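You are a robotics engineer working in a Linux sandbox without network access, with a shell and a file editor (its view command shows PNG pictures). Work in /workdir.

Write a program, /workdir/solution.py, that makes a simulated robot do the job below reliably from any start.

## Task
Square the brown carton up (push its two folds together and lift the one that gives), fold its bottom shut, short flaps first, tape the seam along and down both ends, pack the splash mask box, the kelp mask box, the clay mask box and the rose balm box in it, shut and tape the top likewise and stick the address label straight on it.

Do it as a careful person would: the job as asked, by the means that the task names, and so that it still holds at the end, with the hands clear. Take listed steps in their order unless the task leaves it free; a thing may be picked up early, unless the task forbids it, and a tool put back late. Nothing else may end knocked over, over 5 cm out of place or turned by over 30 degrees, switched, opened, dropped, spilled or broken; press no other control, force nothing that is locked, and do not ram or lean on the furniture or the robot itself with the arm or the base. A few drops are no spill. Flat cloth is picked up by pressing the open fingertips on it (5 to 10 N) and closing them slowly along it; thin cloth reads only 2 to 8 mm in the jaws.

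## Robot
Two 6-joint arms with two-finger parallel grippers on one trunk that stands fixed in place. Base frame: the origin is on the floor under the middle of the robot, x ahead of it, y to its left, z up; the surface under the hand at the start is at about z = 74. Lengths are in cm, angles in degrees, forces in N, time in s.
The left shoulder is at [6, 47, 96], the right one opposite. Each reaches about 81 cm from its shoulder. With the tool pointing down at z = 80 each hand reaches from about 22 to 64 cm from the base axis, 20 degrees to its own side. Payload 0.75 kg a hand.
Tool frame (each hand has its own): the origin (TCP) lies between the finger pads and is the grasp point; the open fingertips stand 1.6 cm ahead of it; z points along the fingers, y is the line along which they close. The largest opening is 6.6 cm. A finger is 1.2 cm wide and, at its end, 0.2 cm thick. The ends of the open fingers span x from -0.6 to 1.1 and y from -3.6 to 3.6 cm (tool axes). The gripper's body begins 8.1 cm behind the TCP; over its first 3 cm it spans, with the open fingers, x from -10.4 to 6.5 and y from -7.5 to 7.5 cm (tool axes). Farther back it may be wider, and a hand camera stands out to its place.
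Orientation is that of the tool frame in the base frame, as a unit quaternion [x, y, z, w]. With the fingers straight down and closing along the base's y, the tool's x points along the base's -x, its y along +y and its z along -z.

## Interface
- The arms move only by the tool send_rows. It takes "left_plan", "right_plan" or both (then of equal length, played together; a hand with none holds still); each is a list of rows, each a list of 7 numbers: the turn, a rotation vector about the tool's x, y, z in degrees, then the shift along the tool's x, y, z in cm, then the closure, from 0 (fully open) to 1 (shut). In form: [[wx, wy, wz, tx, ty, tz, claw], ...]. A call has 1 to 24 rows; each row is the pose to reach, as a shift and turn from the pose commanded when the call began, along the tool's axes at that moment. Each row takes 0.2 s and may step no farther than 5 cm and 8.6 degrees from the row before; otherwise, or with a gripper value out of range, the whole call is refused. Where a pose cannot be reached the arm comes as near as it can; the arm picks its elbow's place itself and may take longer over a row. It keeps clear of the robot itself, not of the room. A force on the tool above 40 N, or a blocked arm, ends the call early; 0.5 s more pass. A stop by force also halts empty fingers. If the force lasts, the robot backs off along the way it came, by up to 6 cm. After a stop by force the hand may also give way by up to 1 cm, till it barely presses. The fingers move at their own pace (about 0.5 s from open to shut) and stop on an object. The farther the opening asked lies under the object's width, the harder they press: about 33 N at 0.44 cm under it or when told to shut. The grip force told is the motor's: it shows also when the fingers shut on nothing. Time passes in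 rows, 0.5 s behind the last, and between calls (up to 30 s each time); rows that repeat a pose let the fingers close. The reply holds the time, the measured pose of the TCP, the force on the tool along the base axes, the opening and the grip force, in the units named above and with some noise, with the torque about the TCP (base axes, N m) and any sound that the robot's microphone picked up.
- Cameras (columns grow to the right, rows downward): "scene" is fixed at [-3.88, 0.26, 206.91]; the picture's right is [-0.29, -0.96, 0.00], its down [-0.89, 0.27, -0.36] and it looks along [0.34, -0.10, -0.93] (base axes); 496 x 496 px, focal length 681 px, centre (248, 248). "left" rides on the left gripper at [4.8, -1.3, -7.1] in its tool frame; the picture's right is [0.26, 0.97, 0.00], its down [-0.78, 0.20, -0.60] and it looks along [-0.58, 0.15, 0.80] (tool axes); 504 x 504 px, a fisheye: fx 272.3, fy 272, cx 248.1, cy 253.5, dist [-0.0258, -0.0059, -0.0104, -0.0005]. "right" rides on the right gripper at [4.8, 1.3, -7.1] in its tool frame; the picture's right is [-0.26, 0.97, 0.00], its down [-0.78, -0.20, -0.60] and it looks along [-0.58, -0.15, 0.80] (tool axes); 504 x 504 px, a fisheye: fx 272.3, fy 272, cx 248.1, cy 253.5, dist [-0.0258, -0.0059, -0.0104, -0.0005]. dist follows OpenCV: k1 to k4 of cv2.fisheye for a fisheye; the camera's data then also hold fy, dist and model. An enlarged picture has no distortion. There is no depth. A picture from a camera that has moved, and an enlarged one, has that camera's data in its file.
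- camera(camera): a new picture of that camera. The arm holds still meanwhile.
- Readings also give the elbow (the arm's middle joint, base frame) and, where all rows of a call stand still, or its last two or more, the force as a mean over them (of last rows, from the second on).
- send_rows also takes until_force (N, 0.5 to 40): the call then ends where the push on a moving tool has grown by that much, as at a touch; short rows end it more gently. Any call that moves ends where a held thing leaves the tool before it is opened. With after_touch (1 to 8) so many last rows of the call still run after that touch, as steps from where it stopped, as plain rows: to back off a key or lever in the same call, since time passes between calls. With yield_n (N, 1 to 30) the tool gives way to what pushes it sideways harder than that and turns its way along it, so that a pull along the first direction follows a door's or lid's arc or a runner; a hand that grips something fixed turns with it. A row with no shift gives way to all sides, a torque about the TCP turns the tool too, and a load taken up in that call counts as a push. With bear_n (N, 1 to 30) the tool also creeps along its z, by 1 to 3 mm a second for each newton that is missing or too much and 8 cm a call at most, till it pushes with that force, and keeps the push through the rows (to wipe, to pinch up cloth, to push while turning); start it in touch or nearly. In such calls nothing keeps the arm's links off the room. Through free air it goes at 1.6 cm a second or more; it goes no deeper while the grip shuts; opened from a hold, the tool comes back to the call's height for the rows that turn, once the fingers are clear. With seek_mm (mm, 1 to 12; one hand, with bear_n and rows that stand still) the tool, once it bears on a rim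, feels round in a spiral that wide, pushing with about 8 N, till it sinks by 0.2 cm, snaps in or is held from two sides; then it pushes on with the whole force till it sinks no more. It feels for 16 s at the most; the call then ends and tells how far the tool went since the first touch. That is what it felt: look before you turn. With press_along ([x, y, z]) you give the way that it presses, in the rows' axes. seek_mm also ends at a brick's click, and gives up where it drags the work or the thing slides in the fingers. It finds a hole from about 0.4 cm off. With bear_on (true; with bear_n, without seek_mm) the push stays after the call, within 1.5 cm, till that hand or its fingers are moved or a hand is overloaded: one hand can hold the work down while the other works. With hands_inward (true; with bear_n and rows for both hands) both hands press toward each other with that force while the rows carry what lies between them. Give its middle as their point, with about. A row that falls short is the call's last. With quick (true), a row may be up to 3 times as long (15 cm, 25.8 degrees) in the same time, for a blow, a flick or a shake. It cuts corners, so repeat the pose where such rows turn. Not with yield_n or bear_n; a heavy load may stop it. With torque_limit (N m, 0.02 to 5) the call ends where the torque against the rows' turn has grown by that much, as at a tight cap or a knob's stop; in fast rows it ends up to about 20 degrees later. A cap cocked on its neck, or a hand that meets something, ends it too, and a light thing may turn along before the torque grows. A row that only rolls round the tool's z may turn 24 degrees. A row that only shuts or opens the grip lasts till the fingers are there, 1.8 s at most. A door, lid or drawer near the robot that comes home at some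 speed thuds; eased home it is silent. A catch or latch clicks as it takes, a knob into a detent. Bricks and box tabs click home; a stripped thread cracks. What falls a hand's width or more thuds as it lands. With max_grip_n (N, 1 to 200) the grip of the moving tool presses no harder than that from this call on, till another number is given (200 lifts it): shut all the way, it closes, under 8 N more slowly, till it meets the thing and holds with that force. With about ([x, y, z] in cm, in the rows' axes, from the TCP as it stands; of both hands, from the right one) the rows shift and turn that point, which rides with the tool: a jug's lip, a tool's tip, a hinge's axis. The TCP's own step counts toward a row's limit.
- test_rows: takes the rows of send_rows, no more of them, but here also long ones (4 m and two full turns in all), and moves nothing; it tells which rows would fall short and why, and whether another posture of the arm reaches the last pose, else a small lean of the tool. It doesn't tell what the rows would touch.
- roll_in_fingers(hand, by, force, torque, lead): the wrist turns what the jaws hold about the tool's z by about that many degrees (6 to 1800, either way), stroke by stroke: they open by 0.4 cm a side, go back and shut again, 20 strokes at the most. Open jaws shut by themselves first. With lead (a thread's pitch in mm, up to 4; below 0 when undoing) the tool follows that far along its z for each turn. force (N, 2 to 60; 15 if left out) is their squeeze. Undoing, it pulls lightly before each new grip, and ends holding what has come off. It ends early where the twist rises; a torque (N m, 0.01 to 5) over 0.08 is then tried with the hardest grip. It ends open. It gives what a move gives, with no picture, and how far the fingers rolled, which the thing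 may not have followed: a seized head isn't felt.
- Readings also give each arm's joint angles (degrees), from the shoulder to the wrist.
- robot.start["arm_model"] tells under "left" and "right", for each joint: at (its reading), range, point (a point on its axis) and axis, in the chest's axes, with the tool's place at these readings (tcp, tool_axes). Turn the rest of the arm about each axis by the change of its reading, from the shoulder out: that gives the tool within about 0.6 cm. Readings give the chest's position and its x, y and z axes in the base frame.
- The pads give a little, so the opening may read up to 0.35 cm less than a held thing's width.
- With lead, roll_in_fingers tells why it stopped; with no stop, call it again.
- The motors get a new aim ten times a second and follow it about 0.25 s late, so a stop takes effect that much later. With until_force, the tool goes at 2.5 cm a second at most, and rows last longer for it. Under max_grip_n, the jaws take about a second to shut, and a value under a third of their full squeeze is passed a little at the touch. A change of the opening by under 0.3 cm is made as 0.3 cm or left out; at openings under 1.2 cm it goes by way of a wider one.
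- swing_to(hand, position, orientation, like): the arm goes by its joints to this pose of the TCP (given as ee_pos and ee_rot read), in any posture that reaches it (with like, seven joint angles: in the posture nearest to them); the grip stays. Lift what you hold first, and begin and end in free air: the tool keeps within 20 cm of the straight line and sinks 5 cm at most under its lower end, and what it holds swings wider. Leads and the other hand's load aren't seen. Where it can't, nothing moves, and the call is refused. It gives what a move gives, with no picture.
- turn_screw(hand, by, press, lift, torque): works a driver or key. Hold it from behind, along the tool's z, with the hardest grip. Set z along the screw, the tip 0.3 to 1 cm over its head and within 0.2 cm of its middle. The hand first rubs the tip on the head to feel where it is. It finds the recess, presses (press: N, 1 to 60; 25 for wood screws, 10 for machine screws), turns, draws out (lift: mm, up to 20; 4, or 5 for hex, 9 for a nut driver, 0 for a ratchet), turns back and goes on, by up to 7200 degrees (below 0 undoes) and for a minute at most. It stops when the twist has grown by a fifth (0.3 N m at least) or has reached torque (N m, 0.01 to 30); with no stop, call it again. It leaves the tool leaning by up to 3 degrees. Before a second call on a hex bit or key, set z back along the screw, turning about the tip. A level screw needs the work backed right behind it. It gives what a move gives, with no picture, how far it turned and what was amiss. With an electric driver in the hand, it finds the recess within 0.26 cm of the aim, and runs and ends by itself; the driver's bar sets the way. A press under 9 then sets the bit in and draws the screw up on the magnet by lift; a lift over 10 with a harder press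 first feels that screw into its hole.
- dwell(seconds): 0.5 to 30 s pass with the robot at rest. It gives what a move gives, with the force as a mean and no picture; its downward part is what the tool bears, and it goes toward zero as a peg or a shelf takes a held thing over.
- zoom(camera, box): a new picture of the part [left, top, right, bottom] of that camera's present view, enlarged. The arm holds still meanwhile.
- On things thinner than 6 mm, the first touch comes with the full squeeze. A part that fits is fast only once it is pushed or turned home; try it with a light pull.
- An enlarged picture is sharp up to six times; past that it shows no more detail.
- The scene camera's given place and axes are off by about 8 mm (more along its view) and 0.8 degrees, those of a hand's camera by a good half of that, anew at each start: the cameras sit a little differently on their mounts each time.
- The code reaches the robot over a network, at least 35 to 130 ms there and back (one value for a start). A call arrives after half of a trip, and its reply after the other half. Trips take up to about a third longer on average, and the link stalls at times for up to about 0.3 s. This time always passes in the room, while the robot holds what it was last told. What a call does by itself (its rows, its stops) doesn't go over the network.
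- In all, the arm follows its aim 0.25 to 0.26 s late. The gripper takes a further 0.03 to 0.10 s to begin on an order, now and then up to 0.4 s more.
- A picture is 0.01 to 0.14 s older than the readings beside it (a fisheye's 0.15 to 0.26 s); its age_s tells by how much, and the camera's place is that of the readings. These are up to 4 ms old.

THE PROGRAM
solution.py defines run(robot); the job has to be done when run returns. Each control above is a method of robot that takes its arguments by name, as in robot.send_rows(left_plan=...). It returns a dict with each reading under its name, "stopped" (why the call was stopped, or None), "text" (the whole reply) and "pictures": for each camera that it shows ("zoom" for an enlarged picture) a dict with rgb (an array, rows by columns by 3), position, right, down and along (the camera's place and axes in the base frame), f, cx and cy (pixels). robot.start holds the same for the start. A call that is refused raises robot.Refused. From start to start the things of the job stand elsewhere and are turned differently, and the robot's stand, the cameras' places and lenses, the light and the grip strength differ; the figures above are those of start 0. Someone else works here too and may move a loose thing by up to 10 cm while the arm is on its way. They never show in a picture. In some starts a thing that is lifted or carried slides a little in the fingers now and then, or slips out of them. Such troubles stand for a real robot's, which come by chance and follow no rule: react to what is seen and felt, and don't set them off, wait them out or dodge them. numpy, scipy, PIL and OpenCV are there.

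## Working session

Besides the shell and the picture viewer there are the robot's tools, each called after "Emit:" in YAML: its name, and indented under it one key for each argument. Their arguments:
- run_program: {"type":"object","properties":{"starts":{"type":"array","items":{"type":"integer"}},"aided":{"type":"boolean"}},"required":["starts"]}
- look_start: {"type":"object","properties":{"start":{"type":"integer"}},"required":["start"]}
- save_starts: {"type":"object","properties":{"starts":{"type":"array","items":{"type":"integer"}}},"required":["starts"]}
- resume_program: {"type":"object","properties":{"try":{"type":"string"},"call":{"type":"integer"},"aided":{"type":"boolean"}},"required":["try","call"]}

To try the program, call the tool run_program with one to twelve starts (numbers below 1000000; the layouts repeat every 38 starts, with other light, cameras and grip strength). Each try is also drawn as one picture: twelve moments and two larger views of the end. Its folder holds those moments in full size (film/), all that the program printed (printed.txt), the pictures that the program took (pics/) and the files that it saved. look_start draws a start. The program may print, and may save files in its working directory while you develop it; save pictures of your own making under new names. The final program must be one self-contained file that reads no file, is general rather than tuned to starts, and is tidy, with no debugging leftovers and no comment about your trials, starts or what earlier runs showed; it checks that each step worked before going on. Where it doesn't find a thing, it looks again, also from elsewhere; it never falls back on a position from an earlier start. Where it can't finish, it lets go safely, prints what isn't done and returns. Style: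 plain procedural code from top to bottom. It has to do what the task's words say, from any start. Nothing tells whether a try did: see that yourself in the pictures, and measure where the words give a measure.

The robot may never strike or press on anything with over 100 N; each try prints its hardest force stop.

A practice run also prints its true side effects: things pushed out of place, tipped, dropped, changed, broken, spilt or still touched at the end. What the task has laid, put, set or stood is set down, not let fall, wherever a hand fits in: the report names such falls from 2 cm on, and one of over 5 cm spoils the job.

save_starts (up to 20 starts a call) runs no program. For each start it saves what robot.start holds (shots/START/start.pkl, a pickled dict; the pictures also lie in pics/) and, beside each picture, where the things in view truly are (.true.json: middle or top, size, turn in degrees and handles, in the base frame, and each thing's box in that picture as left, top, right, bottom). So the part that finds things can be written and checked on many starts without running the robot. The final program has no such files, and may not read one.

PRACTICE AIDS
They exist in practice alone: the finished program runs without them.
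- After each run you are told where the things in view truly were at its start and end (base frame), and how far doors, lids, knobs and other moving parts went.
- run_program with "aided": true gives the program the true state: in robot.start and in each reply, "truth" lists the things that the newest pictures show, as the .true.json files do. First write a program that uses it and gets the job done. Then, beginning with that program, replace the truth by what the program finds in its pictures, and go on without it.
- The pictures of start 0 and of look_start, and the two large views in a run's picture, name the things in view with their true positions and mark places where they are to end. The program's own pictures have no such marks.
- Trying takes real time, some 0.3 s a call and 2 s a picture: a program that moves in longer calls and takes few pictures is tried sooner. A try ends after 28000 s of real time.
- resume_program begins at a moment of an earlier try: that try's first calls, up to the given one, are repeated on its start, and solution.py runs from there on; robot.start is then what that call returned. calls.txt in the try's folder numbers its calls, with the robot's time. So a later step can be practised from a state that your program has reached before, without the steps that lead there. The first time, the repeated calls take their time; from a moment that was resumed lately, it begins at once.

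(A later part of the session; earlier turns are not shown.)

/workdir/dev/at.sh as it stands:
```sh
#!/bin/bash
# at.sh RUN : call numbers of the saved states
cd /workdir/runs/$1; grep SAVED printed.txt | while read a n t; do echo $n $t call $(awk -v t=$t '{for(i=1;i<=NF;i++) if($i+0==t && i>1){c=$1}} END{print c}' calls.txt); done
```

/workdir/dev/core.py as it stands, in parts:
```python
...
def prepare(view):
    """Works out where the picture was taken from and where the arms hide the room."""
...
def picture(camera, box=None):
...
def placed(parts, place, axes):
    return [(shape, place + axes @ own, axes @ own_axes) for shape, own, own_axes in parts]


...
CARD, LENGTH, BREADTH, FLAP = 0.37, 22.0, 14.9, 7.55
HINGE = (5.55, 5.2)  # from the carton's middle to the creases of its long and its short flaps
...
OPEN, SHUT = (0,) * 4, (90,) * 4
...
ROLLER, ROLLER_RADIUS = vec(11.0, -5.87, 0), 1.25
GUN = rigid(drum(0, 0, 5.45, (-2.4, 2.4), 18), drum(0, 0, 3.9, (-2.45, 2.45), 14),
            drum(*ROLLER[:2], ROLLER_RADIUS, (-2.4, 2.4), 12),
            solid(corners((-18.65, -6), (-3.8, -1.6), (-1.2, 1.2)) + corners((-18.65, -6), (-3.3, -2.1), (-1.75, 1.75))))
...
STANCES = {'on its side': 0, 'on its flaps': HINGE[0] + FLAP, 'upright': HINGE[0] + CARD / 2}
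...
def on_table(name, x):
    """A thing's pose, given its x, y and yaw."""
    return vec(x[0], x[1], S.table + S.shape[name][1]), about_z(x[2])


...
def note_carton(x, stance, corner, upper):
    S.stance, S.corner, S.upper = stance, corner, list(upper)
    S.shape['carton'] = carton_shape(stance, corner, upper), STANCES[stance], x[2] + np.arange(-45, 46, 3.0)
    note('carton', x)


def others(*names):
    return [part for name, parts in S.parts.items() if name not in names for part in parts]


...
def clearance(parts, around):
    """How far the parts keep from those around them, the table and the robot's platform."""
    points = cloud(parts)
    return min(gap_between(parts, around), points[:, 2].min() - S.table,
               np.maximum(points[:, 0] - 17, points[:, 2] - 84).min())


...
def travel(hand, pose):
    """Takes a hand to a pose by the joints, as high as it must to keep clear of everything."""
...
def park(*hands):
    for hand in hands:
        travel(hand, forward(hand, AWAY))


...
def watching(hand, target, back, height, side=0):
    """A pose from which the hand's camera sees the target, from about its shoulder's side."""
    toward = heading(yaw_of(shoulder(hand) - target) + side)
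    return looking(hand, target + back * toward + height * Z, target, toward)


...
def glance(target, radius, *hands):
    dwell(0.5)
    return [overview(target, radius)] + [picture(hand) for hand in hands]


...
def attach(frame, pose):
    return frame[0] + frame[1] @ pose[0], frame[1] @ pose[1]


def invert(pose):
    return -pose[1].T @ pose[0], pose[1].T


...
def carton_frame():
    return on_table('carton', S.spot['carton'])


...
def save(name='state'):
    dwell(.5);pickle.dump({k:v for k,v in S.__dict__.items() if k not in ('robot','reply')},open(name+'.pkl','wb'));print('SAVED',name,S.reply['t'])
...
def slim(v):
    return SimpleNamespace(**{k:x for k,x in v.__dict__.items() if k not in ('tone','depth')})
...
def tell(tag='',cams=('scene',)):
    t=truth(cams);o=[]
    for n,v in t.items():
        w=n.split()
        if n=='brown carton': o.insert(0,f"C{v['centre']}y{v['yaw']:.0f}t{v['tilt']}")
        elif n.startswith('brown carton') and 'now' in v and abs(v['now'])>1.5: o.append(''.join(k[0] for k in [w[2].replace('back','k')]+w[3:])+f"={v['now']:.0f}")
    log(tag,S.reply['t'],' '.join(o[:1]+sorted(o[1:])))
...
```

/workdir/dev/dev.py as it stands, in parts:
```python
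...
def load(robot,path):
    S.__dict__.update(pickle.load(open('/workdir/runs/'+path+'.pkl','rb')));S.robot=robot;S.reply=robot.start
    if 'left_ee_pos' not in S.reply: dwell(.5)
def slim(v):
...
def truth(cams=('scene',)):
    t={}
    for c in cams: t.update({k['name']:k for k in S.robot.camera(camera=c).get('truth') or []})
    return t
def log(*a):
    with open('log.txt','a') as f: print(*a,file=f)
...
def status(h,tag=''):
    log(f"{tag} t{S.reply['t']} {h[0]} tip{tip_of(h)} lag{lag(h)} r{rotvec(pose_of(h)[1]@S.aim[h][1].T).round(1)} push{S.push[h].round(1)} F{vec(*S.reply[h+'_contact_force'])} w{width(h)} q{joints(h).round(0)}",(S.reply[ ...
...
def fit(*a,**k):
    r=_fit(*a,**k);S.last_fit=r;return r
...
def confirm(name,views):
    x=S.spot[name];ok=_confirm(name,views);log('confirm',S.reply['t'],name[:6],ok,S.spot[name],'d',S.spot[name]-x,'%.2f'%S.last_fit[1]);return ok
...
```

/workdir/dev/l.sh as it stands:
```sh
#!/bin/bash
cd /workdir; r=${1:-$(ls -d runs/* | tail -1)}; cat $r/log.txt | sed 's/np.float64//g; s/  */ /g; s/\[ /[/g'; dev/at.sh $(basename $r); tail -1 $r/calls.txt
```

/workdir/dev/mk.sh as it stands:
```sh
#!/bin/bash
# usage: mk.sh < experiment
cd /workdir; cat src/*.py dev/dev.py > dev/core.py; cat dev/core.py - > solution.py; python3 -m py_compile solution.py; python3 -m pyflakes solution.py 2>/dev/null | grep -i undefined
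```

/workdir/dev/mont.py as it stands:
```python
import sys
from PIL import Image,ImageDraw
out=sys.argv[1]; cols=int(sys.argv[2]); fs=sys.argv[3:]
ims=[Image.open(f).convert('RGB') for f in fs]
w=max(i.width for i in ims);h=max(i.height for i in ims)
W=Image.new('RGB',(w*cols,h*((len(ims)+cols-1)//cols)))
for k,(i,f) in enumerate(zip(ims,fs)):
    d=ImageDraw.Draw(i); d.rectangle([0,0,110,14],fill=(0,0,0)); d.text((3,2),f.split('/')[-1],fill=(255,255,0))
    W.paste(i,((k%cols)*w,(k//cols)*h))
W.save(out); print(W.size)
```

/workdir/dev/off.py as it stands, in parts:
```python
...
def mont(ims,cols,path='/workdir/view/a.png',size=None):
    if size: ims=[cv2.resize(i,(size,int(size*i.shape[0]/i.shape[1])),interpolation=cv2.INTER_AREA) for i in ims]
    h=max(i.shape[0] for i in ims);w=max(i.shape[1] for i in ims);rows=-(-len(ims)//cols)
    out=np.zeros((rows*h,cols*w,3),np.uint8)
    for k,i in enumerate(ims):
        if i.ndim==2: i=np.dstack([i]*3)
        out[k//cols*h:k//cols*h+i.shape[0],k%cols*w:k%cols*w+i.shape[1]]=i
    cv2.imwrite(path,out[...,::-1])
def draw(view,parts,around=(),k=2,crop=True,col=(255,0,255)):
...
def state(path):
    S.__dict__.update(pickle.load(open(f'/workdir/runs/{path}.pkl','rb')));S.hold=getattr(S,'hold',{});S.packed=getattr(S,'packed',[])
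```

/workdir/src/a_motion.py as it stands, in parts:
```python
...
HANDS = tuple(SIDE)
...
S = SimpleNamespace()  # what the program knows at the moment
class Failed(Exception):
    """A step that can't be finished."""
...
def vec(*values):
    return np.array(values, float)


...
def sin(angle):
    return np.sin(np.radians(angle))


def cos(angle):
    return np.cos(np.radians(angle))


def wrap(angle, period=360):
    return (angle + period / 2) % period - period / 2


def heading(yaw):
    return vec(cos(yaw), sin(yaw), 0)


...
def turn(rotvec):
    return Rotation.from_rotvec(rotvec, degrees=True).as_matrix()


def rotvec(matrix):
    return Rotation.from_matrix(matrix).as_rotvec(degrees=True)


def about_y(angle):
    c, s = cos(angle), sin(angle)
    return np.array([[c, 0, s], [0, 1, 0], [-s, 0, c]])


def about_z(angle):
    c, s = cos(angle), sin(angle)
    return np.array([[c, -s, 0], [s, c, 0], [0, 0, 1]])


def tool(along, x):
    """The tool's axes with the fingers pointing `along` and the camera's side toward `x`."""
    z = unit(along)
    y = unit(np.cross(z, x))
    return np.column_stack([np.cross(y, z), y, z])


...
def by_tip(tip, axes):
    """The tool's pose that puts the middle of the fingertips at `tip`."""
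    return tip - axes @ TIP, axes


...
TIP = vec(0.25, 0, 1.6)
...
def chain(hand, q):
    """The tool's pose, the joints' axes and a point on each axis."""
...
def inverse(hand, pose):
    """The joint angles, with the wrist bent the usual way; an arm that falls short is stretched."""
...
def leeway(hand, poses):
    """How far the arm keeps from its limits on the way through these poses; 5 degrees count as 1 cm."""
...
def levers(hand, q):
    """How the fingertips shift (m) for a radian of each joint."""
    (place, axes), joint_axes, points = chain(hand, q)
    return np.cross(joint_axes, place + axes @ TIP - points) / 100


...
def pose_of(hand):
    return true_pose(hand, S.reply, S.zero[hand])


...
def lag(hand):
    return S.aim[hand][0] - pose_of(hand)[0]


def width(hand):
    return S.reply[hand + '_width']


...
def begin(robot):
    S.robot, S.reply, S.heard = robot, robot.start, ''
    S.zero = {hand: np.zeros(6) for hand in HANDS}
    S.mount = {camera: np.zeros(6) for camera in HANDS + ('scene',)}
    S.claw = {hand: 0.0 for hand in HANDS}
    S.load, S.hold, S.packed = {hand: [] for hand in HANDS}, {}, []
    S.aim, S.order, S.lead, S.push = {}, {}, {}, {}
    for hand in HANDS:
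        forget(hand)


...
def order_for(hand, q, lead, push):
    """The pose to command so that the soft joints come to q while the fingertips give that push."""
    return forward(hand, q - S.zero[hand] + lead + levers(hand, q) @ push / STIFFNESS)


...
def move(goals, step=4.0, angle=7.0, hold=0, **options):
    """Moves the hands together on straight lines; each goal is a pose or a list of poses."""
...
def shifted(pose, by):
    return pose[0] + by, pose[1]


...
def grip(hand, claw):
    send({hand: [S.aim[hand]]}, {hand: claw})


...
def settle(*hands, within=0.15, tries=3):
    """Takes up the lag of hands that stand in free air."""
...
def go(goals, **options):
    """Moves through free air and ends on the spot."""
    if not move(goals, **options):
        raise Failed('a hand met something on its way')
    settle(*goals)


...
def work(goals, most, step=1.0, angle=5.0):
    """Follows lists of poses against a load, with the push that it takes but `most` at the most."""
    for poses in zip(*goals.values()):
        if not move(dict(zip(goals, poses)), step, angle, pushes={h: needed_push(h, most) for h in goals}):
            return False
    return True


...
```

```bash
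cd /workdir; cat > src/h_tape.py <<'E'


# ---------------------------------------------------------------- the tape gun

HANDLE, HANDLE_SIZE = vec(-8.6, -2.7, -0.7), 2.2
TOP, END = HINGE[0] + CARD / 2, LENGTH / 2 + CARD


def gun_grip(frame):
    """The right hand's pose on the handle, as slanted as the wrist allows."""
    poses = [attach(frame, (HANDLE, about_z(skew) @ about_y(-slant) @ tool(-Z, X)))
             for slant in range(30, -1, -3) for skew in (0, 3, -3, 6, -6)]
    for pose in poses:
        if leeway('right', [shifted(pose, 16 * Z), pose]) > 0.5:
            return pose
    raise Failed('the tape gun is out of reach')


def held_gun(change=np.zeros(6)):
    """The gun's pose in the right hand, turned about the handle and shifted by that change."""
    place, axes = attach(pose_of('right'), invert(S.hold['right']))
    turned = axes @ turn(change[:3])
    return place + axes @ (HANDLE + change[3:]) - turned @ HANDLE, turned


def hold_gun(frame):
    S.hold['right'] = attach(invert(frame), pose_of('right'))
    S.load['right'] = placed(GUN, *invert(S.hold['right']))


def see_gun(views, droops=(0,), spread=(3, 4, 3, 0.4, 0.1, 0.3)):
    """Measures how the gun sits in the hand."""
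    x, support = max((fit(lambda x: placed(GUN, *held_gun(x)), (0, droop, 0, 0, 0, 0), spread, views, others())
                      for droop in droops), key=lambda result: result[1])
    log('  gun fit', x, '%.2f' % support)
    if support > GUN_FOUND:
        hold_gun(held_gun(x))
    return support > GUN_FOUND


GUN_FOUND = 0.3


def roller_pose(frame, spot, lean):
    """The right hand's pose that puts the roller at a spot of the carton; the gun leans forward by `lean`."""
    axes = frame[1] @ about_y(-lean) @ np.column_stack([-Z, X, -Y])
    return attach((frame[0] + frame[1] @ spot - axes @ ROLLER, axes), S.hold['right'])


def roller_spot(frame):
    place, axes = held_gun()
    return frame[1].T @ (place + axes @ ROLLER - frame[0])


def take_gun():
    park('left')
    grip('right', 0)
    travel('right', shifted(gun_grip(on_table('gun', S.spot['gun'])), 10 * Z))
    confirm('gun', glance(on_table('gun', S.spot['gun'])[0], 22, 'right'))
    frame = on_table('gun', S.spot['gun'])
    pose = gun_grip(frame)
    travel('right', shifted(pose, 6 * Z))
    settle('right')
    go({'right': pose}, step=1.5)
    grip('right', 1)
    status('right','gripped')
    hold_gun(frame)
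    del S.parts['gun']
    move({'right': shifted(pose, 16 * Z)}, step=2, pushes={'right': 4 * Z})
    slant = np.degrees(np.arccos(-pose[1][2, 2]))
    hold_gun(held_gun(vec(0, 44 - slant, 0, 0, 0, 0)))


def show_gun(frame):
    """Hangs the gun beyond the carton's end and measures it there."""
    travel('right', roller_pose(frame, vec(END + 8, 0, TOP + 4), -10))
    head, views = held_gun()[0], []
    for side in (-45, 15):
        travel('left', watching('left', head, 32, 6, side))
        views += glance(head, 22, 'left')
    S.views=views
    return see_gun(views, range(-20, 21, 5))


def holding_pose(frame, height=0.0):
    """The left hand's open fingertips on both long flaps."""
    return by_tip(frame[0] + frame[1] @ vec(-6.5, 0, TOP + 0.5 + height), frame[1] @ tool(0.6 * X - Z, -X))


def steadying_pose(frame, height=0.0):
    """The left hand's shut fingertips on the far long flap, beside the tape."""
    return by_tip(frame[0] + frame[1] @ vec(-3, 5.6, TOP + 0.5 + height), frame[1] @ tool(vec(0.35, -0.8, -1), Y))


def hold_flaps(frame):
    grip('left', 0)
    travel('left', holding_pose(frame, 8))
    go({'left': holding_pose(frame, 5.5)})
    work({'left': [holding_pose(frame, height) for height in (4.5, 3.5, 2.5, 1.5, 0.7, 0)]}, 16)
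    move({'left': holding_pose(frame)}, hold=2, pushes={'left': -16 * Z})
    return lag('left')[2] > -0.6
E
cat >> dev/dev.py <<'E'
def true_gun(t):
    from scipy.optimize import least_squares
    d=vec(*t['handles'][0])-vec(*t['centre'])
    def res(w):
        M=turn(w);A=M[:,0];y=heading(t['yaw'])
        return np.r_[(M@vec(-9.34,-1.7,0)-d)/.05,(np.degrees(np.arccos(np.clip(M[2,2],-1,1)))-t['tilt'])/.3,(A[0]*y[1]-A[1]*y[0])/(.005*np.hypot(*A[:2])+.002)]
    M=turn(least_squares(res,rotvec(held_gun()[1])).x)
    return vec(*t['centre'])+M@vec(3.15,.77,0),M
def where(tag='',cams=('scene','right','left')):
    t={}
    for c in cams:
        t.update(truth((c,)))
        if 'red tape gun' in t and 'brown carton inside top' in t: break
    if 'brown carton inside top' in t: k=t['brown carton inside top'];S.true_frame=vec(*k['centre'][:2],74+STANCES[S.stance]),about_z(carton_frame()[1][0,0]*0+S.spot['carton'][2]+wrap(k['yaw']-S.spot['carton'][2],180))
    if 'red tape gun' not in t: return log(tag,'no truth')
    c,M=true_gun(t['red tape gun']);F=S.true_frame;r=F[1].T@(c+M@ROLLER-F[0]);G=F[1].T@M;f=carton_frame()
    log(tag,S.reply['t'],'true',r.round(1),'lean %.0f'%np.degrees(np.arctan2(G[0,0],-G[2,0])),'axis',G[:,2],'mine',roller_spot(f).round(1),'F',(f[1].T@vec(*S.reply['right_contact_force'])).round(1),'lag',(f[1].T@lag('right')).round(1),'w',width('right'),S.heard[-8:]);S.heard=''
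E
cat > /tmp/t.py <<'E'
exec(open('/workdir/dev/off.py').read())
state('078_start24/long')
for r in ('071_start24','071_start9','071_start12'):
    state(r+'/state');p=gun_grip(on_table('gun',S.spot['gun']));print(np.degrees(np.arccos(-p[1][2,2])),inverse('right',p),inverse('right',shifted(p,16*Z)))
S.hold={'right':(HANDLE,about_y(-45)@tool(-Z,X))}
for W in [(40.4,-9.2,-46),(40,-9,-30),(45,-9,-30),(45,-9,-45),(38,-7,-30),(40,-9,-15)]:
  for z in (13.1,5.7):
    F=vec(*W[:2],S.table+z),about_z(W[2]);o=[]
    for spot,lean in (((END+3,0,TOP-5),-55),((END+3,0,TOP-5),-40),((END+3,0,TOP-5),-20),((END,0,TOP+1),-30),((0,0,TOP+1),-15),((-END,0,TOP+1),-10),((-END,0,TOP+1),42),((-END-1,0,TOP-5),42),((-END-1,0,TOP-5),52)):
        p=roller_pose(F,vec(*spot),lean);o.append(leeway('right',[p]))
    print(W,z,np.round(o,1),'plat %.1f'%clearance(limb_(p),[]) if 0 else '',inverse('right',p).round(),'left %.1f %.1f'%(leeway('left',[holding_pose(F,8),holding_pose(F)]),leeway('left',[steadying_pose(F,5),steadying_pose(F)])))
E
python3 /tmp/t.py
```

```text
14.999999999999996 [ -1.84  23.35 126.64  10.98  15.57 158.41] [ -1.84   0.53 118.89   4.08  45.93 166.15]
29.999999999999993 [-33.45  38.79  99.07  40.91  18.96 118.51] [-33.45  20.94  93.64  19.54  39.49 142.53]
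29.999999999999993 [-11.96  38.83  99.76  38.95  16.67 123.72] [-11.96  20.69  94.61  17.17  37.65 147.73]
(40.4, -9.2, -46) 13.1 [4.4 6.9 9.1 7.6 7.5 6.7 3.7 5.4 3.6]  [ 91.  44.  51. -65.  84.  31.] left 6.1 1.9
(40.4, -9.2, -46) 5.7 [3.2 6.1 7.5 9.2 5.1 3.9 6.5 6.4 4.4]  [ 91.  48.  58. -66.  79.  42.] left 4.7 3.8
(40, -9, -30) 13.1 [-5.3 -2.3  2.6 -0.   8.8  7.4 10.5  9.7  9.5]  [ 96.  23.  88. -70.  68.  42.] left 4.4 6.9
(40, -9, -30) 5.7 [-4.8 -0.9  5.   2.6  7.8  4.9  9.2  8.7  8.2]  [ 96.  29.  93. -75.  64.  54.] left 6.3 6.1
(45, -9, -30) 13.1 [-10.3  -7.2  -2.   -4.5   5.1   8.2   9.4   8.6   9.5]  [ 90.  22.  89. -71.  62.  40.] left 2.6 3.5
(45, -9, -30) 5.7 [-9.8 -5.9  0.2 -2.1  8.6  5.8  8.1  7.6  8.3]  [ 90.  29.  94. -78.  59.  53.] left 5.2 4.7
(45, -9, -45) 13.1 [-0.5  1.8  5.4  3.   8.4  7.1  3.6  5.4  3.9]  [ 87.  43.  52. -65.  78.  30.] left 4.2 -1.0
(45, -9, -45) 5.7 [-0.1  3.3  7.3  5.8  6.   4.4  6.4  6.4  4.6]  [ 87.  47.  60. -67.  74.  40.] left 5.2 0.8
(38, -7, -30) 13.1 [-3.5 -0.7  3.9  1.3  9.4  7.2 10.  10.1  8.6]  [ 98.  27.  81. -68.  70.  40.] left 6.8 7.6
(38, -7, -30) 5.7 [-3.   0.8  6.4  4.1  7.2  4.6  9.8  9.1  7.5]  [ 98.  33.  87. -72.  67.  52.] left 6.1 6.1
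(40, -9, -15) 13.1 [-14.  -10.4  -4.3  -7.    5.    9.4   7.5   6.7   8.5]  [ 99.   5. 114. -78.  54.  47.] left 1.4 5.1
(40, -9, -15) 5.7 [-13.5  -9.2  -2.2  -4.7   8.5   7.2   6.2   5.9   8.1]  [ 99.  14. 119. -88.  53.  64.] left 3.9 3.4
```

```bash
cd /workdir; dev/mk.sh <<'E'
def run(robot):
    load(robot,'078_start24/long')
    take_gun();where('lifted');F=carton_frame()
    print(show_gun(F));where('shown');pickle.dump([slim(v) for v in S.views],open('views.pkl','wb'));del S.views
    print(hold_flaps(F));status('left');S.upper=[90]*4;note_carton(S.spot['carton'],S.stance,S.corner,SHUT);tell();picture('left');picture('right');save('held')
E
```

```text
(no output)
```

Emit:
resume_program:
  try: "078_start24"
  call: 314
  aided: true

```text
start 24: the program crashed; ended at 566 s after 20 calls; force stops 0; side effects: order gun is still touched; picture: runs/079_start24/film.png
truly, at the start (base frame, cm): brown carton middle [46.2, -3.3, 74.2], turned -90.0 degrees; splash mask box middle [47.6, 17.2, 76.3], turned 78.0 degrees; brown carton inside top [41.2, -3.3, 81.8], turned -90.0 degrees; kelp mask box middle [65.0, 14.0, 75.8], turned 129.0 degrees; clay mask box middle [46.6, 33.3, 76.3], turned -170.0 degrees; rose balm box middle [32.3, 23.3, 75.6], turned 86.0 degrees; address label middle [57.7, 27.8, 81.5], turned -90.0 degrees; brown carton front bottom flap middle [36.8, -3.3, 74.2], turned to 0.0 degrees (shut 90.0, open 0.0); brown carton back bottom flap middle [36.8, -18.2, 75.1], turned to 0.0 degrees (shut 90.0, open 0.0); brown carton left bottom flap middle [37.2, 0.3, 74.8], turned to 0.0 degrees (shut 90.0, open 0.0); brown carton back wall middle [46.2, -18.2, 75.1], turned to 178.0 degrees (shut 90.0, open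 0.0); brown carton left wall middle [46.2, 0.3, 74.8], turned to 2.0 degrees (shut 90.0, open 0.0); label feeder middle [60.3, 27.7, 77.7], turned -90.0 degrees; small pink bowl middle [38.2, 51.7, 75.8], turned -90.0 degrees; brown carton front top flap middle [55.6, -3.3, 74.2], turned to 0.0 degrees (shut 90.0, open 0.0); brown carton left top flap middle [55.2, 0.3, 74.8], turned to 0.0 degrees (shut 90.0, open 0.0)
truly, at the end (base frame, cm): brown carton middle [34.9, -14.2, 87.1], turned -46.0 degrees; splash mask box middle [37.9, 32.1, 76.3], turned 121.0 degrees; brown carton inside top [40.4, -8.9, 92.1], turned -46.0 degrees; kelp mask box middle [65.0, 14.0, 75.8], turned 129.0 degrees; clay mask box middle [46.6, 33.3, 76.3], turned -170.0 degrees; rose balm box middle [32.3, 23.3, 75.6], turned 86.0 degrees; address label middle [57.7, 27.8, 81.5], turned -90.0 degrees; red tape gun middle [48.5, -44.6, 90.0], turned 10.0 degrees; brown carton right wall middle [48.5, -17.1, 87.1], turned to 87.4 degrees (shut 90.0, open 0.0); kelp oil vial middle [34.7, 59.2, 76.8], turned -90.0 degrees; brown carton right bottom flap middle [45.9, -14.3, 92.2], turned to 91.5 degrees (shut 90.0, open 0.0); brown carton right top flap middle [48.4, -17.1, 78.2], turned to 0.0 degrees (shut 90.0, open 0.0); pink massage stone middle [48.2, 56.8, 78.5], turned -90.0 degrees; small pink bowl middle [38.2, 51.7, 75.8], turned -90.0 degrees; white clay brush middle [54.5, 56.7, 81.0], turned -90.0 degrees; brown carton front bottom flap middle [37.1, -12.1, 95.0], turned to 53.3 degrees (shut 90.0, open 0.0)
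truly, parts that move: brown carton front bottom flap turns from 90 (shut) to 0 (open) degrees: 0 at the start, -17.5 to 90.4 on the way, 53.3 at the end; brown carton back bottom flap turns from 90 (shut) to 0 (open) degrees: 0 at the start, -24.7 to 90.4 on the way, 53.3 at the end; brown carton left bottom flap turns from 90 (shut) to 0 (open) degrees: 0 at the start, 0 to 91.6 on the way, 91.4 at the end; brown carton back wall turns from 90 (shut) to 0 (open) degrees: 178 at the start, 89.9 to 178 on the way, 92.6 at the end; brown carton left wall turns from 90 (shut) to 0 (open) degrees: 2 at the start, 2 to 90.1 on the way, 87.4 at the end; brown carton front top flap turns from 90 (shut) to 0 (open) degrees: 0 at the start, 0 to 4.2 on the way, 1.1 at the end; brown carton left top flap turns from 90 (shut) to 0 (open) degrees: 0 at the start, 0 to 0 on the way, -0 at the end; brown carton right bottom flap turns from 90 (shut) to 0 (open) degrees: 91.6 at the start, 91.5 to 91.6 on the way, 91.5 at the end
Traceback (most recent call last):
  File "solution.py", line 1558, in run
    take_gun();where('lifted');F=carton_frame()
               ~~~~~^^^^^^^^^^
  File "solution.py", line 1554, in where
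    c,M=true_gun(t['red tape gun']);F=S.true_frame;r=F[1].T@(c+M@ROLLER-F[0]);G=F[1].T@M;f=carton_frame()
                                      ^^^^^^^^^^^^
AttributeError: 'types.SimpleNamespace' object has no attribute 'true_frame'
```

```bash
cd /workdir; dev/l.sh; ls $(ls -d runs/* | tail -1)/pics/*.png | tail -14
```

```text
confirm 554.5 gun True [51.49 -43.09 9.48] d [0.01 0. -0.07] 0.74
gripped t563.4 r tip[44.05 -47.21 74.5 ] lag[0.06 0.15 -0.08] r[-0. -0.3 -0.3] push[0. 0. 0.] F[1.2 0.9 -0.4] w2.2 q[-2. 23. 127. 11. 15. 159.] 
334 566.0 s camera
runs/079_start24/pics/367_zoom.png
runs/079_start24/pics/368_right.png
runs/079_start24/pics/379_scene.png
runs/079_start24/pics/380_right.png
runs/079_start24/pics/381_left.png
```

```bash
cd /workdir; python3 - <<'E'
s=open('src/a_motion.py').read()
s=s.replace('''    """How the fingertips shift (m) for a radian of each joint."""
    (place, axes), joint_axes, points = chain(hand, q)
    return np.cross(joint_axes, place + axes @ TIP - points) / 100''','''    """How the hand's working point shifts (m) for a radian of each joint."""
    (place, axes), joint_axes, points = chain(hand, q)
    return np.cross(joint_axes, place + axes @ S.point[hand] - points) / 100''')
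s=s.replace('''    return S.aim[hand][0] - pose_of(hand)[0]
''','''    """How far the hand's working point is from its aim."""
    place, axes = pose_of(hand)
    return S.aim[hand][0] - place + (S.aim[hand][1] - axes) @ S.point[hand]
''')
s=s.replace("    S.claw = {hand: 0.0 for hand in HANDS}\n","    S.claw, S.point = {hand: 0.0 for hand in HANDS}, {hand: TIP for hand in HANDS}\n")
s=s.replace("so that the soft joints come to q while the fingertips give that push","so that the soft joints come to q while the working point gives that push")
open('src/a_motion.py','w').write(s)
s=open('src/h_tape.py').read()
s=s.replace("""    S.load['right'] = placed(GUN, *invert(S.hold['right']))
""","""    place, axes = invert(S.hold['right'])
    S.load['right'], S.point['right'] = placed(GUN, place, axes), place + axes @ ROLLER
""")
s=s.replace("pushes={'right': 4 * Z})\n    slant","pushes={'right': GUN_WEIGHT * Z})\n    slant")
s=s.replace("HANDLE, HANDLE_SIZE = vec(-8.6, -2.7, -0.7), 2.2","HANDLE, HANDLE_SIZE, GUN_WEIGHT = vec(-8.6, -2.7, -0.7), 2.2, 4")
s=s.replace("tool(vec(0.35, -0.8, -1), Y)","tool(vec(0.4, -1.05, -1), Y)")
s+='''

ROUND = ROLLER_RADIUS + 0.8  # the radius of the roller's way round the carton's edges
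EDGE = vec(END + ROLLER_RADIUS - ROUND, 0, TOP + ROLLER_RADIUS - ROUND)


def seam_spot(way):
    """Where the roller is, and the card's outward normal, at a distance along the seam from its middle."""
    s, over = np.sign(way), max(abs(way) - EDGE[0], 0)
    angle = min(np.degrees(over / ROUND), 90)
    normal = vec(-s * sin(angle), 0, cos(angle))
    return vec(-s * min(abs(way), EDGE[0]), 0, EDGE[2] - max(over - ROUND * np.pi / 2, 0)) + ROUND * normal, normal


CORNER = EDGE[0] + ROUND * np.pi / 2
LEG = CORNER + 4.4


def roll(frame, way, lean, press, drag=0, out=0):
    """Takes the roller to a point of the seam, and follows the card's give by the hand's lag."""
    spot, normal = seam_spot(way)
    push = frame[1] @ (drag * np.cross(normal, Y) - press * normal) + GUN_WEIGHT * Z
    done = move({'right': roller_pose(frame, spot + out * normal + S.give, lean)}, step=1.2, angle=4, pushes={'right': push})
    if press:
        sunk = lag('right') @ frame[1] @ normal
        S.give = np.clip(S.give @ normal - 0.7 * sunk, -2.5, 1) * normal
    where('%.1f %d' % (way, lean))
    return done
'''
open('src/h_tape.py','w').write(s)
s=open('dev/dev.py').read()
s=s.replace("F=S.true_frame;","F=getattr(S,'true_frame',carton_frame());")
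s=s.replace("    if 'left_ee_pos' not in S.reply","    S.point=getattr(S,'point',{h:TIP for h in HANDS})\n    if 'left_ee_pos' not in S.reply")
open('dev/dev.py','w').write(s)
E
python3 -c "
exec(open('/workdir/dev/off.py').read())
for w in (-LEG,-CORNER,-12,-EDGE[0],0,5,12,LEG): print(w,*seam_spot(w),np.cross(seam_spot(w)[1],Y))"
dev/mk.sh <<'E'
def run(robot):
    load(robot,'078_start24/long')
    take_gun();where('lifted');F=carton_frame()
    print(show_gun(F));where('shown');pickle.dump([slim(v) for v in S.views],open('views.pkl','wb'));del S.views
    print(hold_flaps(F));status('left');S.upper=[90]*4;note_carton(S.spot['carton'],S.stance,S.corner,SHUT);tell();picture('left');picture('right');save('held')
E
```

```text
-18.190132469929537 [12.62  0.    0.54] [1. 0. 0.] [-0.  0.  1.]
-13.790132469929539 [12.62  0.    4.93] [1. 0. 0.] [-0.  0.  1.]
-12 [11.89  0.    6.51] [0.64 0.   0.77] [-0.77  0.    0.64]
-10.57 [10.57  0.    6.98] [0. 0. 1.] [-1.  0.  0.]
0 [0.   0.   6.98] [0. 0. 1.] [-1.  0.  0.]
5 [-5.    0.    6.98] [-0.  0.  1.] [-1.  0. -0.]
12 [-11.89   0.     6.51] [-0.64  0.    0.77] [-0.77  0.   -0.64]
18.190132469929537 [-12.62   0.     0.54] [-1.  0.  0.] [-0.  0. -1.]
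```

Emit:
resume_program:
  try: "078_start24"
  call: 314
  aided: true

```text
start 24: the program ran to its end; ended at 602 s after 50 calls; force stops 0; side effects: order carton back bottom is still touched; order carton front bottom is still touched; order gun is still touched; picture: runs/080_start24/film.png
truly, at the start (base frame, cm): brown carton middle [46.2, -3.3, 74.2], turned -90.0 degrees; splash mask box middle [47.6, 17.2, 76.3], turned 78.0 degrees; brown carton inside top [41.2, -3.3, 81.8], turned -90.0 degrees; kelp mask box middle [65.0, 14.0, 75.8], turned 129.0 degrees; clay mask box middle [46.6, 33.3, 76.3], turned -170.0 degrees; rose balm box middle [32.3, 23.3, 75.6], turned 86.0 degrees; address label middle [57.7, 27.8, 81.5], turned -90.0 degrees; brown carton front bottom flap middle [36.8, -3.3, 74.2], turned to 0.0 degrees (shut 90.0, open 0.0); brown carton back bottom flap middle [36.8, -18.2, 75.1], turned to 0.0 degrees (shut 90.0, open 0.0); brown carton left bottom flap middle [37.2, 0.3, 74.8], turned to 0.0 degrees (shut 90.0, open 0.0); brown carton back wall middle [46.2, -18.2, 75.1], turned to 178.0 degrees (shut 90.0, open 0.0); brown carton left wall middle [46.2, 0.3, 74.8], turned to 2.0 degrees (shut 90.0, open 0.0); label feeder middle [60.3, 27.7, 77.7], turned -90.0 degrees; small pink bowl middle [38.2, 51.7, 75.8], turned -90.0 degrees; brown carton front top flap middle [55.6, -3.3, 74.2], turned to 0.0 degrees (shut 90.0, open 0.0); brown carton left top flap middle [55.2, 0.3, 74.8], turned to 0.0 degrees (shut 90.0, open 0.0)
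truly, at the end (base frame, cm): brown carton middle [34.9, -14.3, 87.1], turned -46.0 degrees; splash mask box middle [37.9, 32.1, 76.3], turned 121.0 degrees; brown carton inside top [40.4, -8.9, 92.1], turned -46.0 degrees; kelp mask box middle [65.0, 14.0, 75.8], turned 129.0 degrees; clay mask box middle [46.6, 33.3, 76.3], turned -170.0 degrees; rose balm box middle [32.3, 23.3, 75.6], turned 86.0 degrees; address label middle [57.7, 27.8, 81.5], turned -90.0 degrees; brown carton left bottom flap middle [35.3, -4.0, 92.2], turned to 91.4 degrees (shut 90.0, open 0.0); red tape gun middle [58.4, -27.7, 109.5], turned 120.0 degrees; brown carton front bottom flap middle [37.6, -11.6, 92.7], turned to 90.3 degrees (shut 90.0, open 0.0); brown carton left wall middle [32.8, -1.1, 87.1], turned to 87.4 degrees (shut 90.0, open 0.0); brown carton back bottom flap middle [43.6, -6.7, 92.7], turned to 90.3 degrees (shut 90.0, open 0.0); brown carton back wall middle [46.3, -4.0, 87.1], turned to 92.6 degrees (shut 90.0, open 0.0); brown carton right bottom flap middle [45.9, -14.3, 92.2], turned to 91.5 degrees (shut 90.0, open 0.0); brown carton left top flap middle [32.8, -1.1, 78.1], turned to -0.0 degrees (shut 90.0, open 0.0); brown carton right wall middle [48.4, -17.1, 87.1], turned to 87.4 degrees (shut 90.0, open 0.0)
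truly, parts that move: brown carton front bottom flap turns from 90 (shut) to 0 (open) degrees: 0 at the start, 0 to 90.3 on the way, 90.3 at the end; brown carton back bottom flap turns from 90 (shut) to 0 (open) degrees: 0 at the start, 0 to 90.3 on the way, 90.3 at the end; brown carton left bottom flap turns from 90 (shut) to 0 (open) degrees: 0 at the start, 0 to 91.4 on the way, 91.4 at the end; brown carton back wall turns from 90 (shut) to 0 (open) degrees: 178 at the start, 92.6 to 178 on the way, 92.6 at the end; brown carton left wall turns from 90 (shut) to 0 (open) degrees: 2 at the start, 2 to 87.4 on the way, 87.4 at the end; brown carton front top flap turns from 90 (shut) to 0 (open) degrees: 0 at the start, 0 to 1.1 on the way, 1.1 at the end; brown carton left top flap turns from 90 (shut) to 0 (open) degrees: 0 at the start, 0 to 0 on the way, -0 at the end; brown carton right bottom flap turns from 90 (shut) to 0 (open) degrees: 91.5 at the start, 91.5 to 91.5 on the way, 91.5 at the end
True
True
SAVED held 602.2
```

```bash
cd /workdir; dev/l.sh; ls $(ls -d runs/* | tail -1)/pics/*.png | tail -14 | xargs -n1 basename | tr '\n' ' '
```

```text
confirm 554.5 gun True [51.49 -43.09 9.49] d [0.02 0. -0.06] 0.73
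gripped t563.6 r tip[44.49 -47.2 74.42] lag[-0.39 0.13 -0.02] r[-0.2 -0.5 0.1] push[0. 0. 0.] F[-2.4 -0.3 1.3] w2.2 q[-2. 24. 126. 11. 15. 158.] 
lifted 565.9 true [42.3 -11.4 -3.6] lean 42 axis [0.26 0.46 0.85] mine [42. -11.7 -3.9] F [0.5 -0.1 -5.1] lag [-0.4 0.1 -0.1] w 2.2 
 gun fit [0.94 0.21 -0.8 -0.07 -0.03 0.54] 0.58
shown 587.2 true [18.4 0.5 9.7] lean -10 axis [0.05 -1. -0.05] mine [18.3 -0.3 9.5] F [-0.9 -1.9 -4.7] lag [0.7 -0.1 0.4] w 2.2 
 t600.6 l tip[35.91 -4.64 93.16] lag[0. 0.09 -0.14] r[-0.5 -0.2 0.5] push[0. 0. -16.] F[2.7 -2.1 15.1] w6.52 q[63. 30. 75. -12. 46. 23.] 
 600.6 C[34.9, -14.3, 87.1]y-46t90 fbf=90 kbf=90 kw=93 lbf=91 rbf=92 rw=87
held 602.2 call 364
364 602.2 s dwell
368_right.png 379_scene.png 380_right.png 381_left.png 386_zoom.png 387_left.png 390_zoom.png 391_left.png 392_scene.png 393_right.png 394_left.png 408_scene.png 409_left.png 410_right.png 
```

```bash
cd /workdir; cat > /tmp/t.py <<'E'
exec(open('/workdir/dev/off.py').read())
state('080_start24/held');V=[prepare(v) for v in pickle.load(open('runs/080_start24/views.pkl','rb'))]
S.reply=V[0].reply;G=placed(GUN,*held_gun())
ims=[draw(v,G) for v in V[1:]]+[cv2.imread('runs/080_start24/pics/%s.png'%n)[...,::-1] for n in ('408_scene','409_left','410_right')]
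mont(ims,3,size=480)
E
python3 /tmp/t.py
```

```text
(no output)
```

View /workdir/view/a.png

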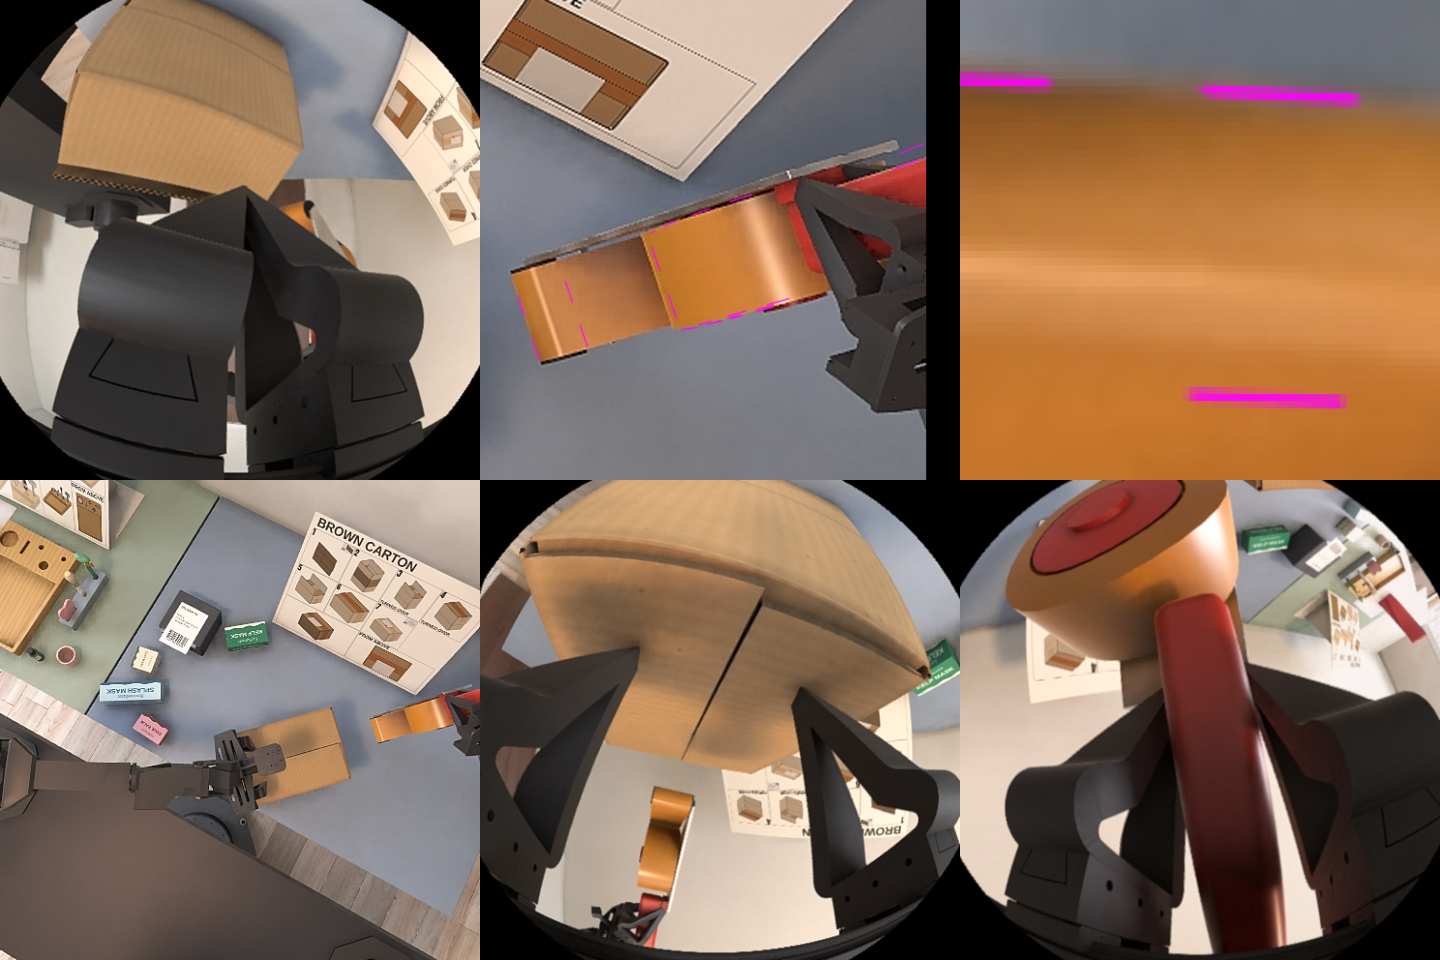

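```bash
cd /workdir; dev/mk.sh <<'E'
def run(robot):
    load(robot,'080_start24/held');F=carton_frame();S.give=np.zeros(3)
    see_gun(glance(held_gun()[0],22,'left','right'));where('seen')
    roll(F,-LEG,-40,0,out=4);settle('right');roll(F,-LEG,-40,0,out=.5)
    for p in (4,7,7): roll(F,-LEG,-40,p)
    save('wall')
    for w in (-16.7,-15.2,-CORNER): roll(F,w,-40,7,3)
    for w,l in ((-12.8,-38),(-11.7,-34),(-10.5,-30),(-9,-24),(-7,-18),(-4,-15),(-1,-15),(2,-15)): roll(F,w,l,8,3)
    see_gun(glance(held_gun()[0],22,'left','right'));where('seen');save('half')
E
```

```text
(no output)
```

Emit:
resume_program:
  try: "080_start24"
  call: 364
  aided: true

```text
start 24: the program ran to its end; ended at 636 s after 82 calls; force stops 0; side effects: order carton back bottom is still touched; order carton front bottom is still touched; order gun is still touched; picture: runs/081_start24/film.png
truly, at the start (base frame, cm): brown carton middle [46.2, -3.3, 74.2], turned -90.0 degrees; splash mask box middle [47.6, 17.2, 76.3], turned 78.0 degrees; brown carton inside top [41.2, -3.3, 81.8], turned -90.0 degrees; kelp mask box middle [65.0, 14.0, 75.8], turned 129.0 degrees; clay mask box middle [46.6, 33.3, 76.3], turned -170.0 degrees; rose balm box middle [32.3, 23.3, 75.6], turned 86.0 degrees; address label middle [57.7, 27.8, 81.5], turned -90.0 degrees; brown carton front bottom flap middle [36.8, -3.3, 74.2], turned to 0.0 degrees (shut 90.0, open 0.0); brown carton back bottom flap middle [36.8, -18.2, 75.1], turned to 0.0 degrees (shut 90.0, open 0.0); brown carton left bottom flap middle [37.2, 0.3, 74.8], turned to 0.0 degrees (shut 90.0, open 0.0); brown carton back wall middle [46.2, -18.2, 75.1], turned to 178.0 degrees (shut 90.0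, open 0.0); brown carton left wall middle [46.2, 0.3, 74.8], turned to 2.0 degrees (shut 90.0, open 0.0); label feeder middle [60.3, 27.7, 77.7], turned -90.0 degrees; small pink bowl middle [38.2, 51.7, 75.8], turned -90.0 degrees; brown carton front top flap middle [55.6, -3.3, 74.2], turned to 0.0 degrees (shut 90.0, open 0.0); brown carton left top flap middle [55.2, 0.3, 74.8], turned to 0.0 degrees (shut 90.0, open 0.0)
truly, at the end (base frame, cm): brown carton middle [34.2, -14.4, 87.2], turned -47.0 degrees; splash mask box middle [37.9, 32.1, 76.3], turned 121.0 degrees; brown carton inside top [39.7, -9.1, 92.2], turned -47.0 degrees; kelp mask box middle [65.0, 14.0, 75.8], turned 129.0 degrees; clay mask box middle [46.6, 33.3, 76.3], turned -170.0 degrees; rose balm box middle [32.3, 23.3, 75.6], turned 86.0 degrees; address label middle [57.7, 27.8, 81.5], turned -90.0 degrees; brown carton left bottom flap middle [34.8, -4.0, 92.3], turned to 91.4 degrees (shut 90.0, open 0.0); brown carton front bottom flap middle [36.9, -11.7, 92.8], turned to 90.4 degrees (shut 90.0, open 0.0); red tape gun middle [49.0, -20.3, 103.8], turned -90.0 degrees; brown carton left wall middle [32.4, -1.2, 87.1], turned to 87.8 degrees (shut 90.0, open 0.0); brown carton back bottom flap middle [43.0, -6.9, 92.8], turned to 90.4 degrees (shut 90.0, open 0.0); brown carton back wall middle [45.8, -4.3, 87.3], turned to 92.2 degrees (shut 90.0, open 0.0); brown carton right bottom flap middle [45.1, -14.6, 92.4], turned to 91.4 degrees (shut 90.0, open 0.0); brown carton left top flap middle [32.4, -1.2, 78.1], turned to -0.0 degrees (shut 90.0, open 0.0); brown carton right wall middle [47.6, -17.5, 87.4], turned to 87.8 degrees (shut 90.0, open 0.0)
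truly, parts that move: brown carton front bottom flap turns from 90 (shut) to 0 (open) degrees: 0 at the start, 0 to 90.4 on the way, 90.4 at the end; brown carton back bottom flap turns from 90 (shut) to 0 (open) degrees: 0 at the start, 0 to 90.4 on the way, 90.4 at the end; brown carton left bottom flap turns from 90 (shut) to 0 (open) degrees: 0 at the start, 0 to 91.4 on the way, 91.4 at the end; brown carton back wall turns from 90 (shut) to 0 (open) degrees: 178 at the start, 92.2 to 178 on the way, 92.2 at the end; brown carton left wall turns from 90 (shut) to 0 (open) degrees: 2 at the start, 2 to 87.8 on the way, 87.8 at the end; brown carton front top flap turns from 90 (shut) to 0 (open) degrees: 0 at the start, 0 to 1.2 on the way, 1.2 at the end; brown carton left top flap turns from 90 (shut) to 0 (open) degrees: 0 at the start, 0 to 0 on the way, -0 at the end; brown carton right bottom flap turns from 90 (shut) to 0 (open) degrees: 91.5 at the start, 91.4 to 91.5 on the way, 91.4 at the end
SAVED wall 616.2
SAVED half 636.1
```

```bash
cd /workdir; dev/l.sh; r=$(ls -d runs/* | tail -1); python3 dev/mont.py view/a.png 2 $(ls $r/pics/*zoom.png | tail -1) $(ls $r/pics/*left.png | tail -1)
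```

```text
 gun fit [-1.95 2.77 -0.59 0.44 0.02 0.33] 0.60
seen 603.4 true [18.2 0.7 9.7] lean -10 axis [0.02 -1. -0.05] mine [18.1 0.3 9.1] F [-1. -0.7 -4.9] lag [0.7 -0.2 0.4] w 2.2 
-18.2 -40 607.7 true [16.4 0.4 1. ] lean -40 axis [-0. -1. 0.02] mine [16.2 -0.2 0.5] F [-3. -3.8 -4.3] lag [0.5 0.2 0. ] w 2.2 
-18.2 -40 611.0 true [13.2 0.8 0.9] lean -38 axis [-0.01 -1. 0. ] mine [12.9 0.2 0.5] F [2.8 3.5 -3.6] lag [0.2 -0.2 0. ] w 2.2 
-18.2 -40 612.2 true [12.6 0.7 0.9] lean -38 axis [0. -1. -0.] mine [12.2 0.3 0.7] F [6.6 3.2 -4.8] lag [0.5 -0.3 -0.1] w 2.2 rip
-18.2 -40 613.4 true [12.6 0.6 0.6] lean -36 axis [0.01 -1. -0.02] mine [11.7 0.3 1. ] F [9.1 3. -3.5] lag [0.6 -0.3 -0.5] w 2.2 
-18.2 -40 614.6 true [12.7 0.4 0.1] lean -34 axis [0.03 -1. -0.02] mine [11.2 0.3 1. ] F [9.2 4.7 -4.5] lag [0.7 -0.3 -0.5] w 2.27 
-16.7 -40 617.2 true [12.8 -0.7 1.5] lean -31 axis [0.15 -0.99 -0.04] mine [10.4 0.5 3.2] F [6.6 0.5 -7.2] lag [1. -0.5 -1.1] w 2.38 
-15.2 -40 618.6 true [12.9 -1.3 2.8] lean -30 axis [0.17 -0.98 -0.02] mine [10. 0.5 4.7] F [7.1 0.8 -5.8] lag [0.7 -0.5 -1.2] w 2.41 
-13.8 -40 620.0 true [12.9 -2.4 3.8] lean -28 axis [0.25 -0.97 -0. ] mine [9.4 0.4 6. ] F [7.1 0.9 -4.9] lag [0.9 -0.4 -1.1] w 2.48 
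-12.8 -38 621.5 true [12.9 -3. 4.1] lean -24 axis [0.3 -0.96 0.02] mine [8.9 0.3 6.3] F [8.3 2.3 -4.9] lag [1. -0.3 -0.4] w 2.56 
-11.7 -34 622.9 true [12.8 -3.9 3.1] lean -20 axis [0.31 -0.95 0.07] mine [8.6 -0.4 4.6] F [6.5 2.8 -4.2] lag [0.8 0.4 0.9] w 2.56 
-10.5 -30 624.3 true [12.8 -4. 2.2] lean -17 axis [0.22 -0.97 0.12] mine [9.6 -1. 3. ] F [5.5 4. -3.3] lag [-0.4 1. 1.9] w 2.34 
-9.0 -24 625.7 true [12.8 -3.8 2.1] lean -11 axis [0.17 -0.98 0.14] mine [9.8 -1. 2.5] F [5.7 3.3 -3.7] lag [-0.8 1. 1.9] w 2.3 
-7.0 -18 627.6 true [12.7 -4.2 2.3] lean -3 axis [0.18 -0.97 0.15] mine [9.4 -1.2 2.5] F [7.5 3.9 -3. ] lag [-2.4 1.2 2. ] w 2.38 
-4.0 -15 629.4 true [12.7 -5.6 2.5] lean 7 axis [0.26 -0.94 0.24] mine [7.1 -1.1 2.2] F [8.5 4. -3.7] lag [-3.1 1.1 2.3] w 2.63 
-1.0 -15 631.0 true [12.5 -5.8 2.5] lean 9 axis [0.24 -0.94 0.26] mine [6.4 -1.1 2.2] F [12.8 3. -1.8] lag [-5.4 1.1 2.3] w 2.77 
2.0 -15 632.6 true [12.7 -6.2 2.8] lean 15 axis [0.24 -0.93 0.29] mine [5.3 -0.8 2.2] F [17.6 2.8 -1. ] lag [-7.3 0.8 2.3] w 3.1 
 gun fit [0.11 -7.13 3.11 -0.07 0.08 0.09] 0.23
seen 634.1 true [12.7 -6.2 2.8] lean 15 axis [0.24 -0.93 0.29] mine [5.3 -0.8 2.2] F [16.9 2.4 -1.7] lag [-7.3 0.8 2.3] w 3.13 
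wall 616.2 call 394
half 636.1 call 446
446 636.1 s dwell
(1008, 504)
```

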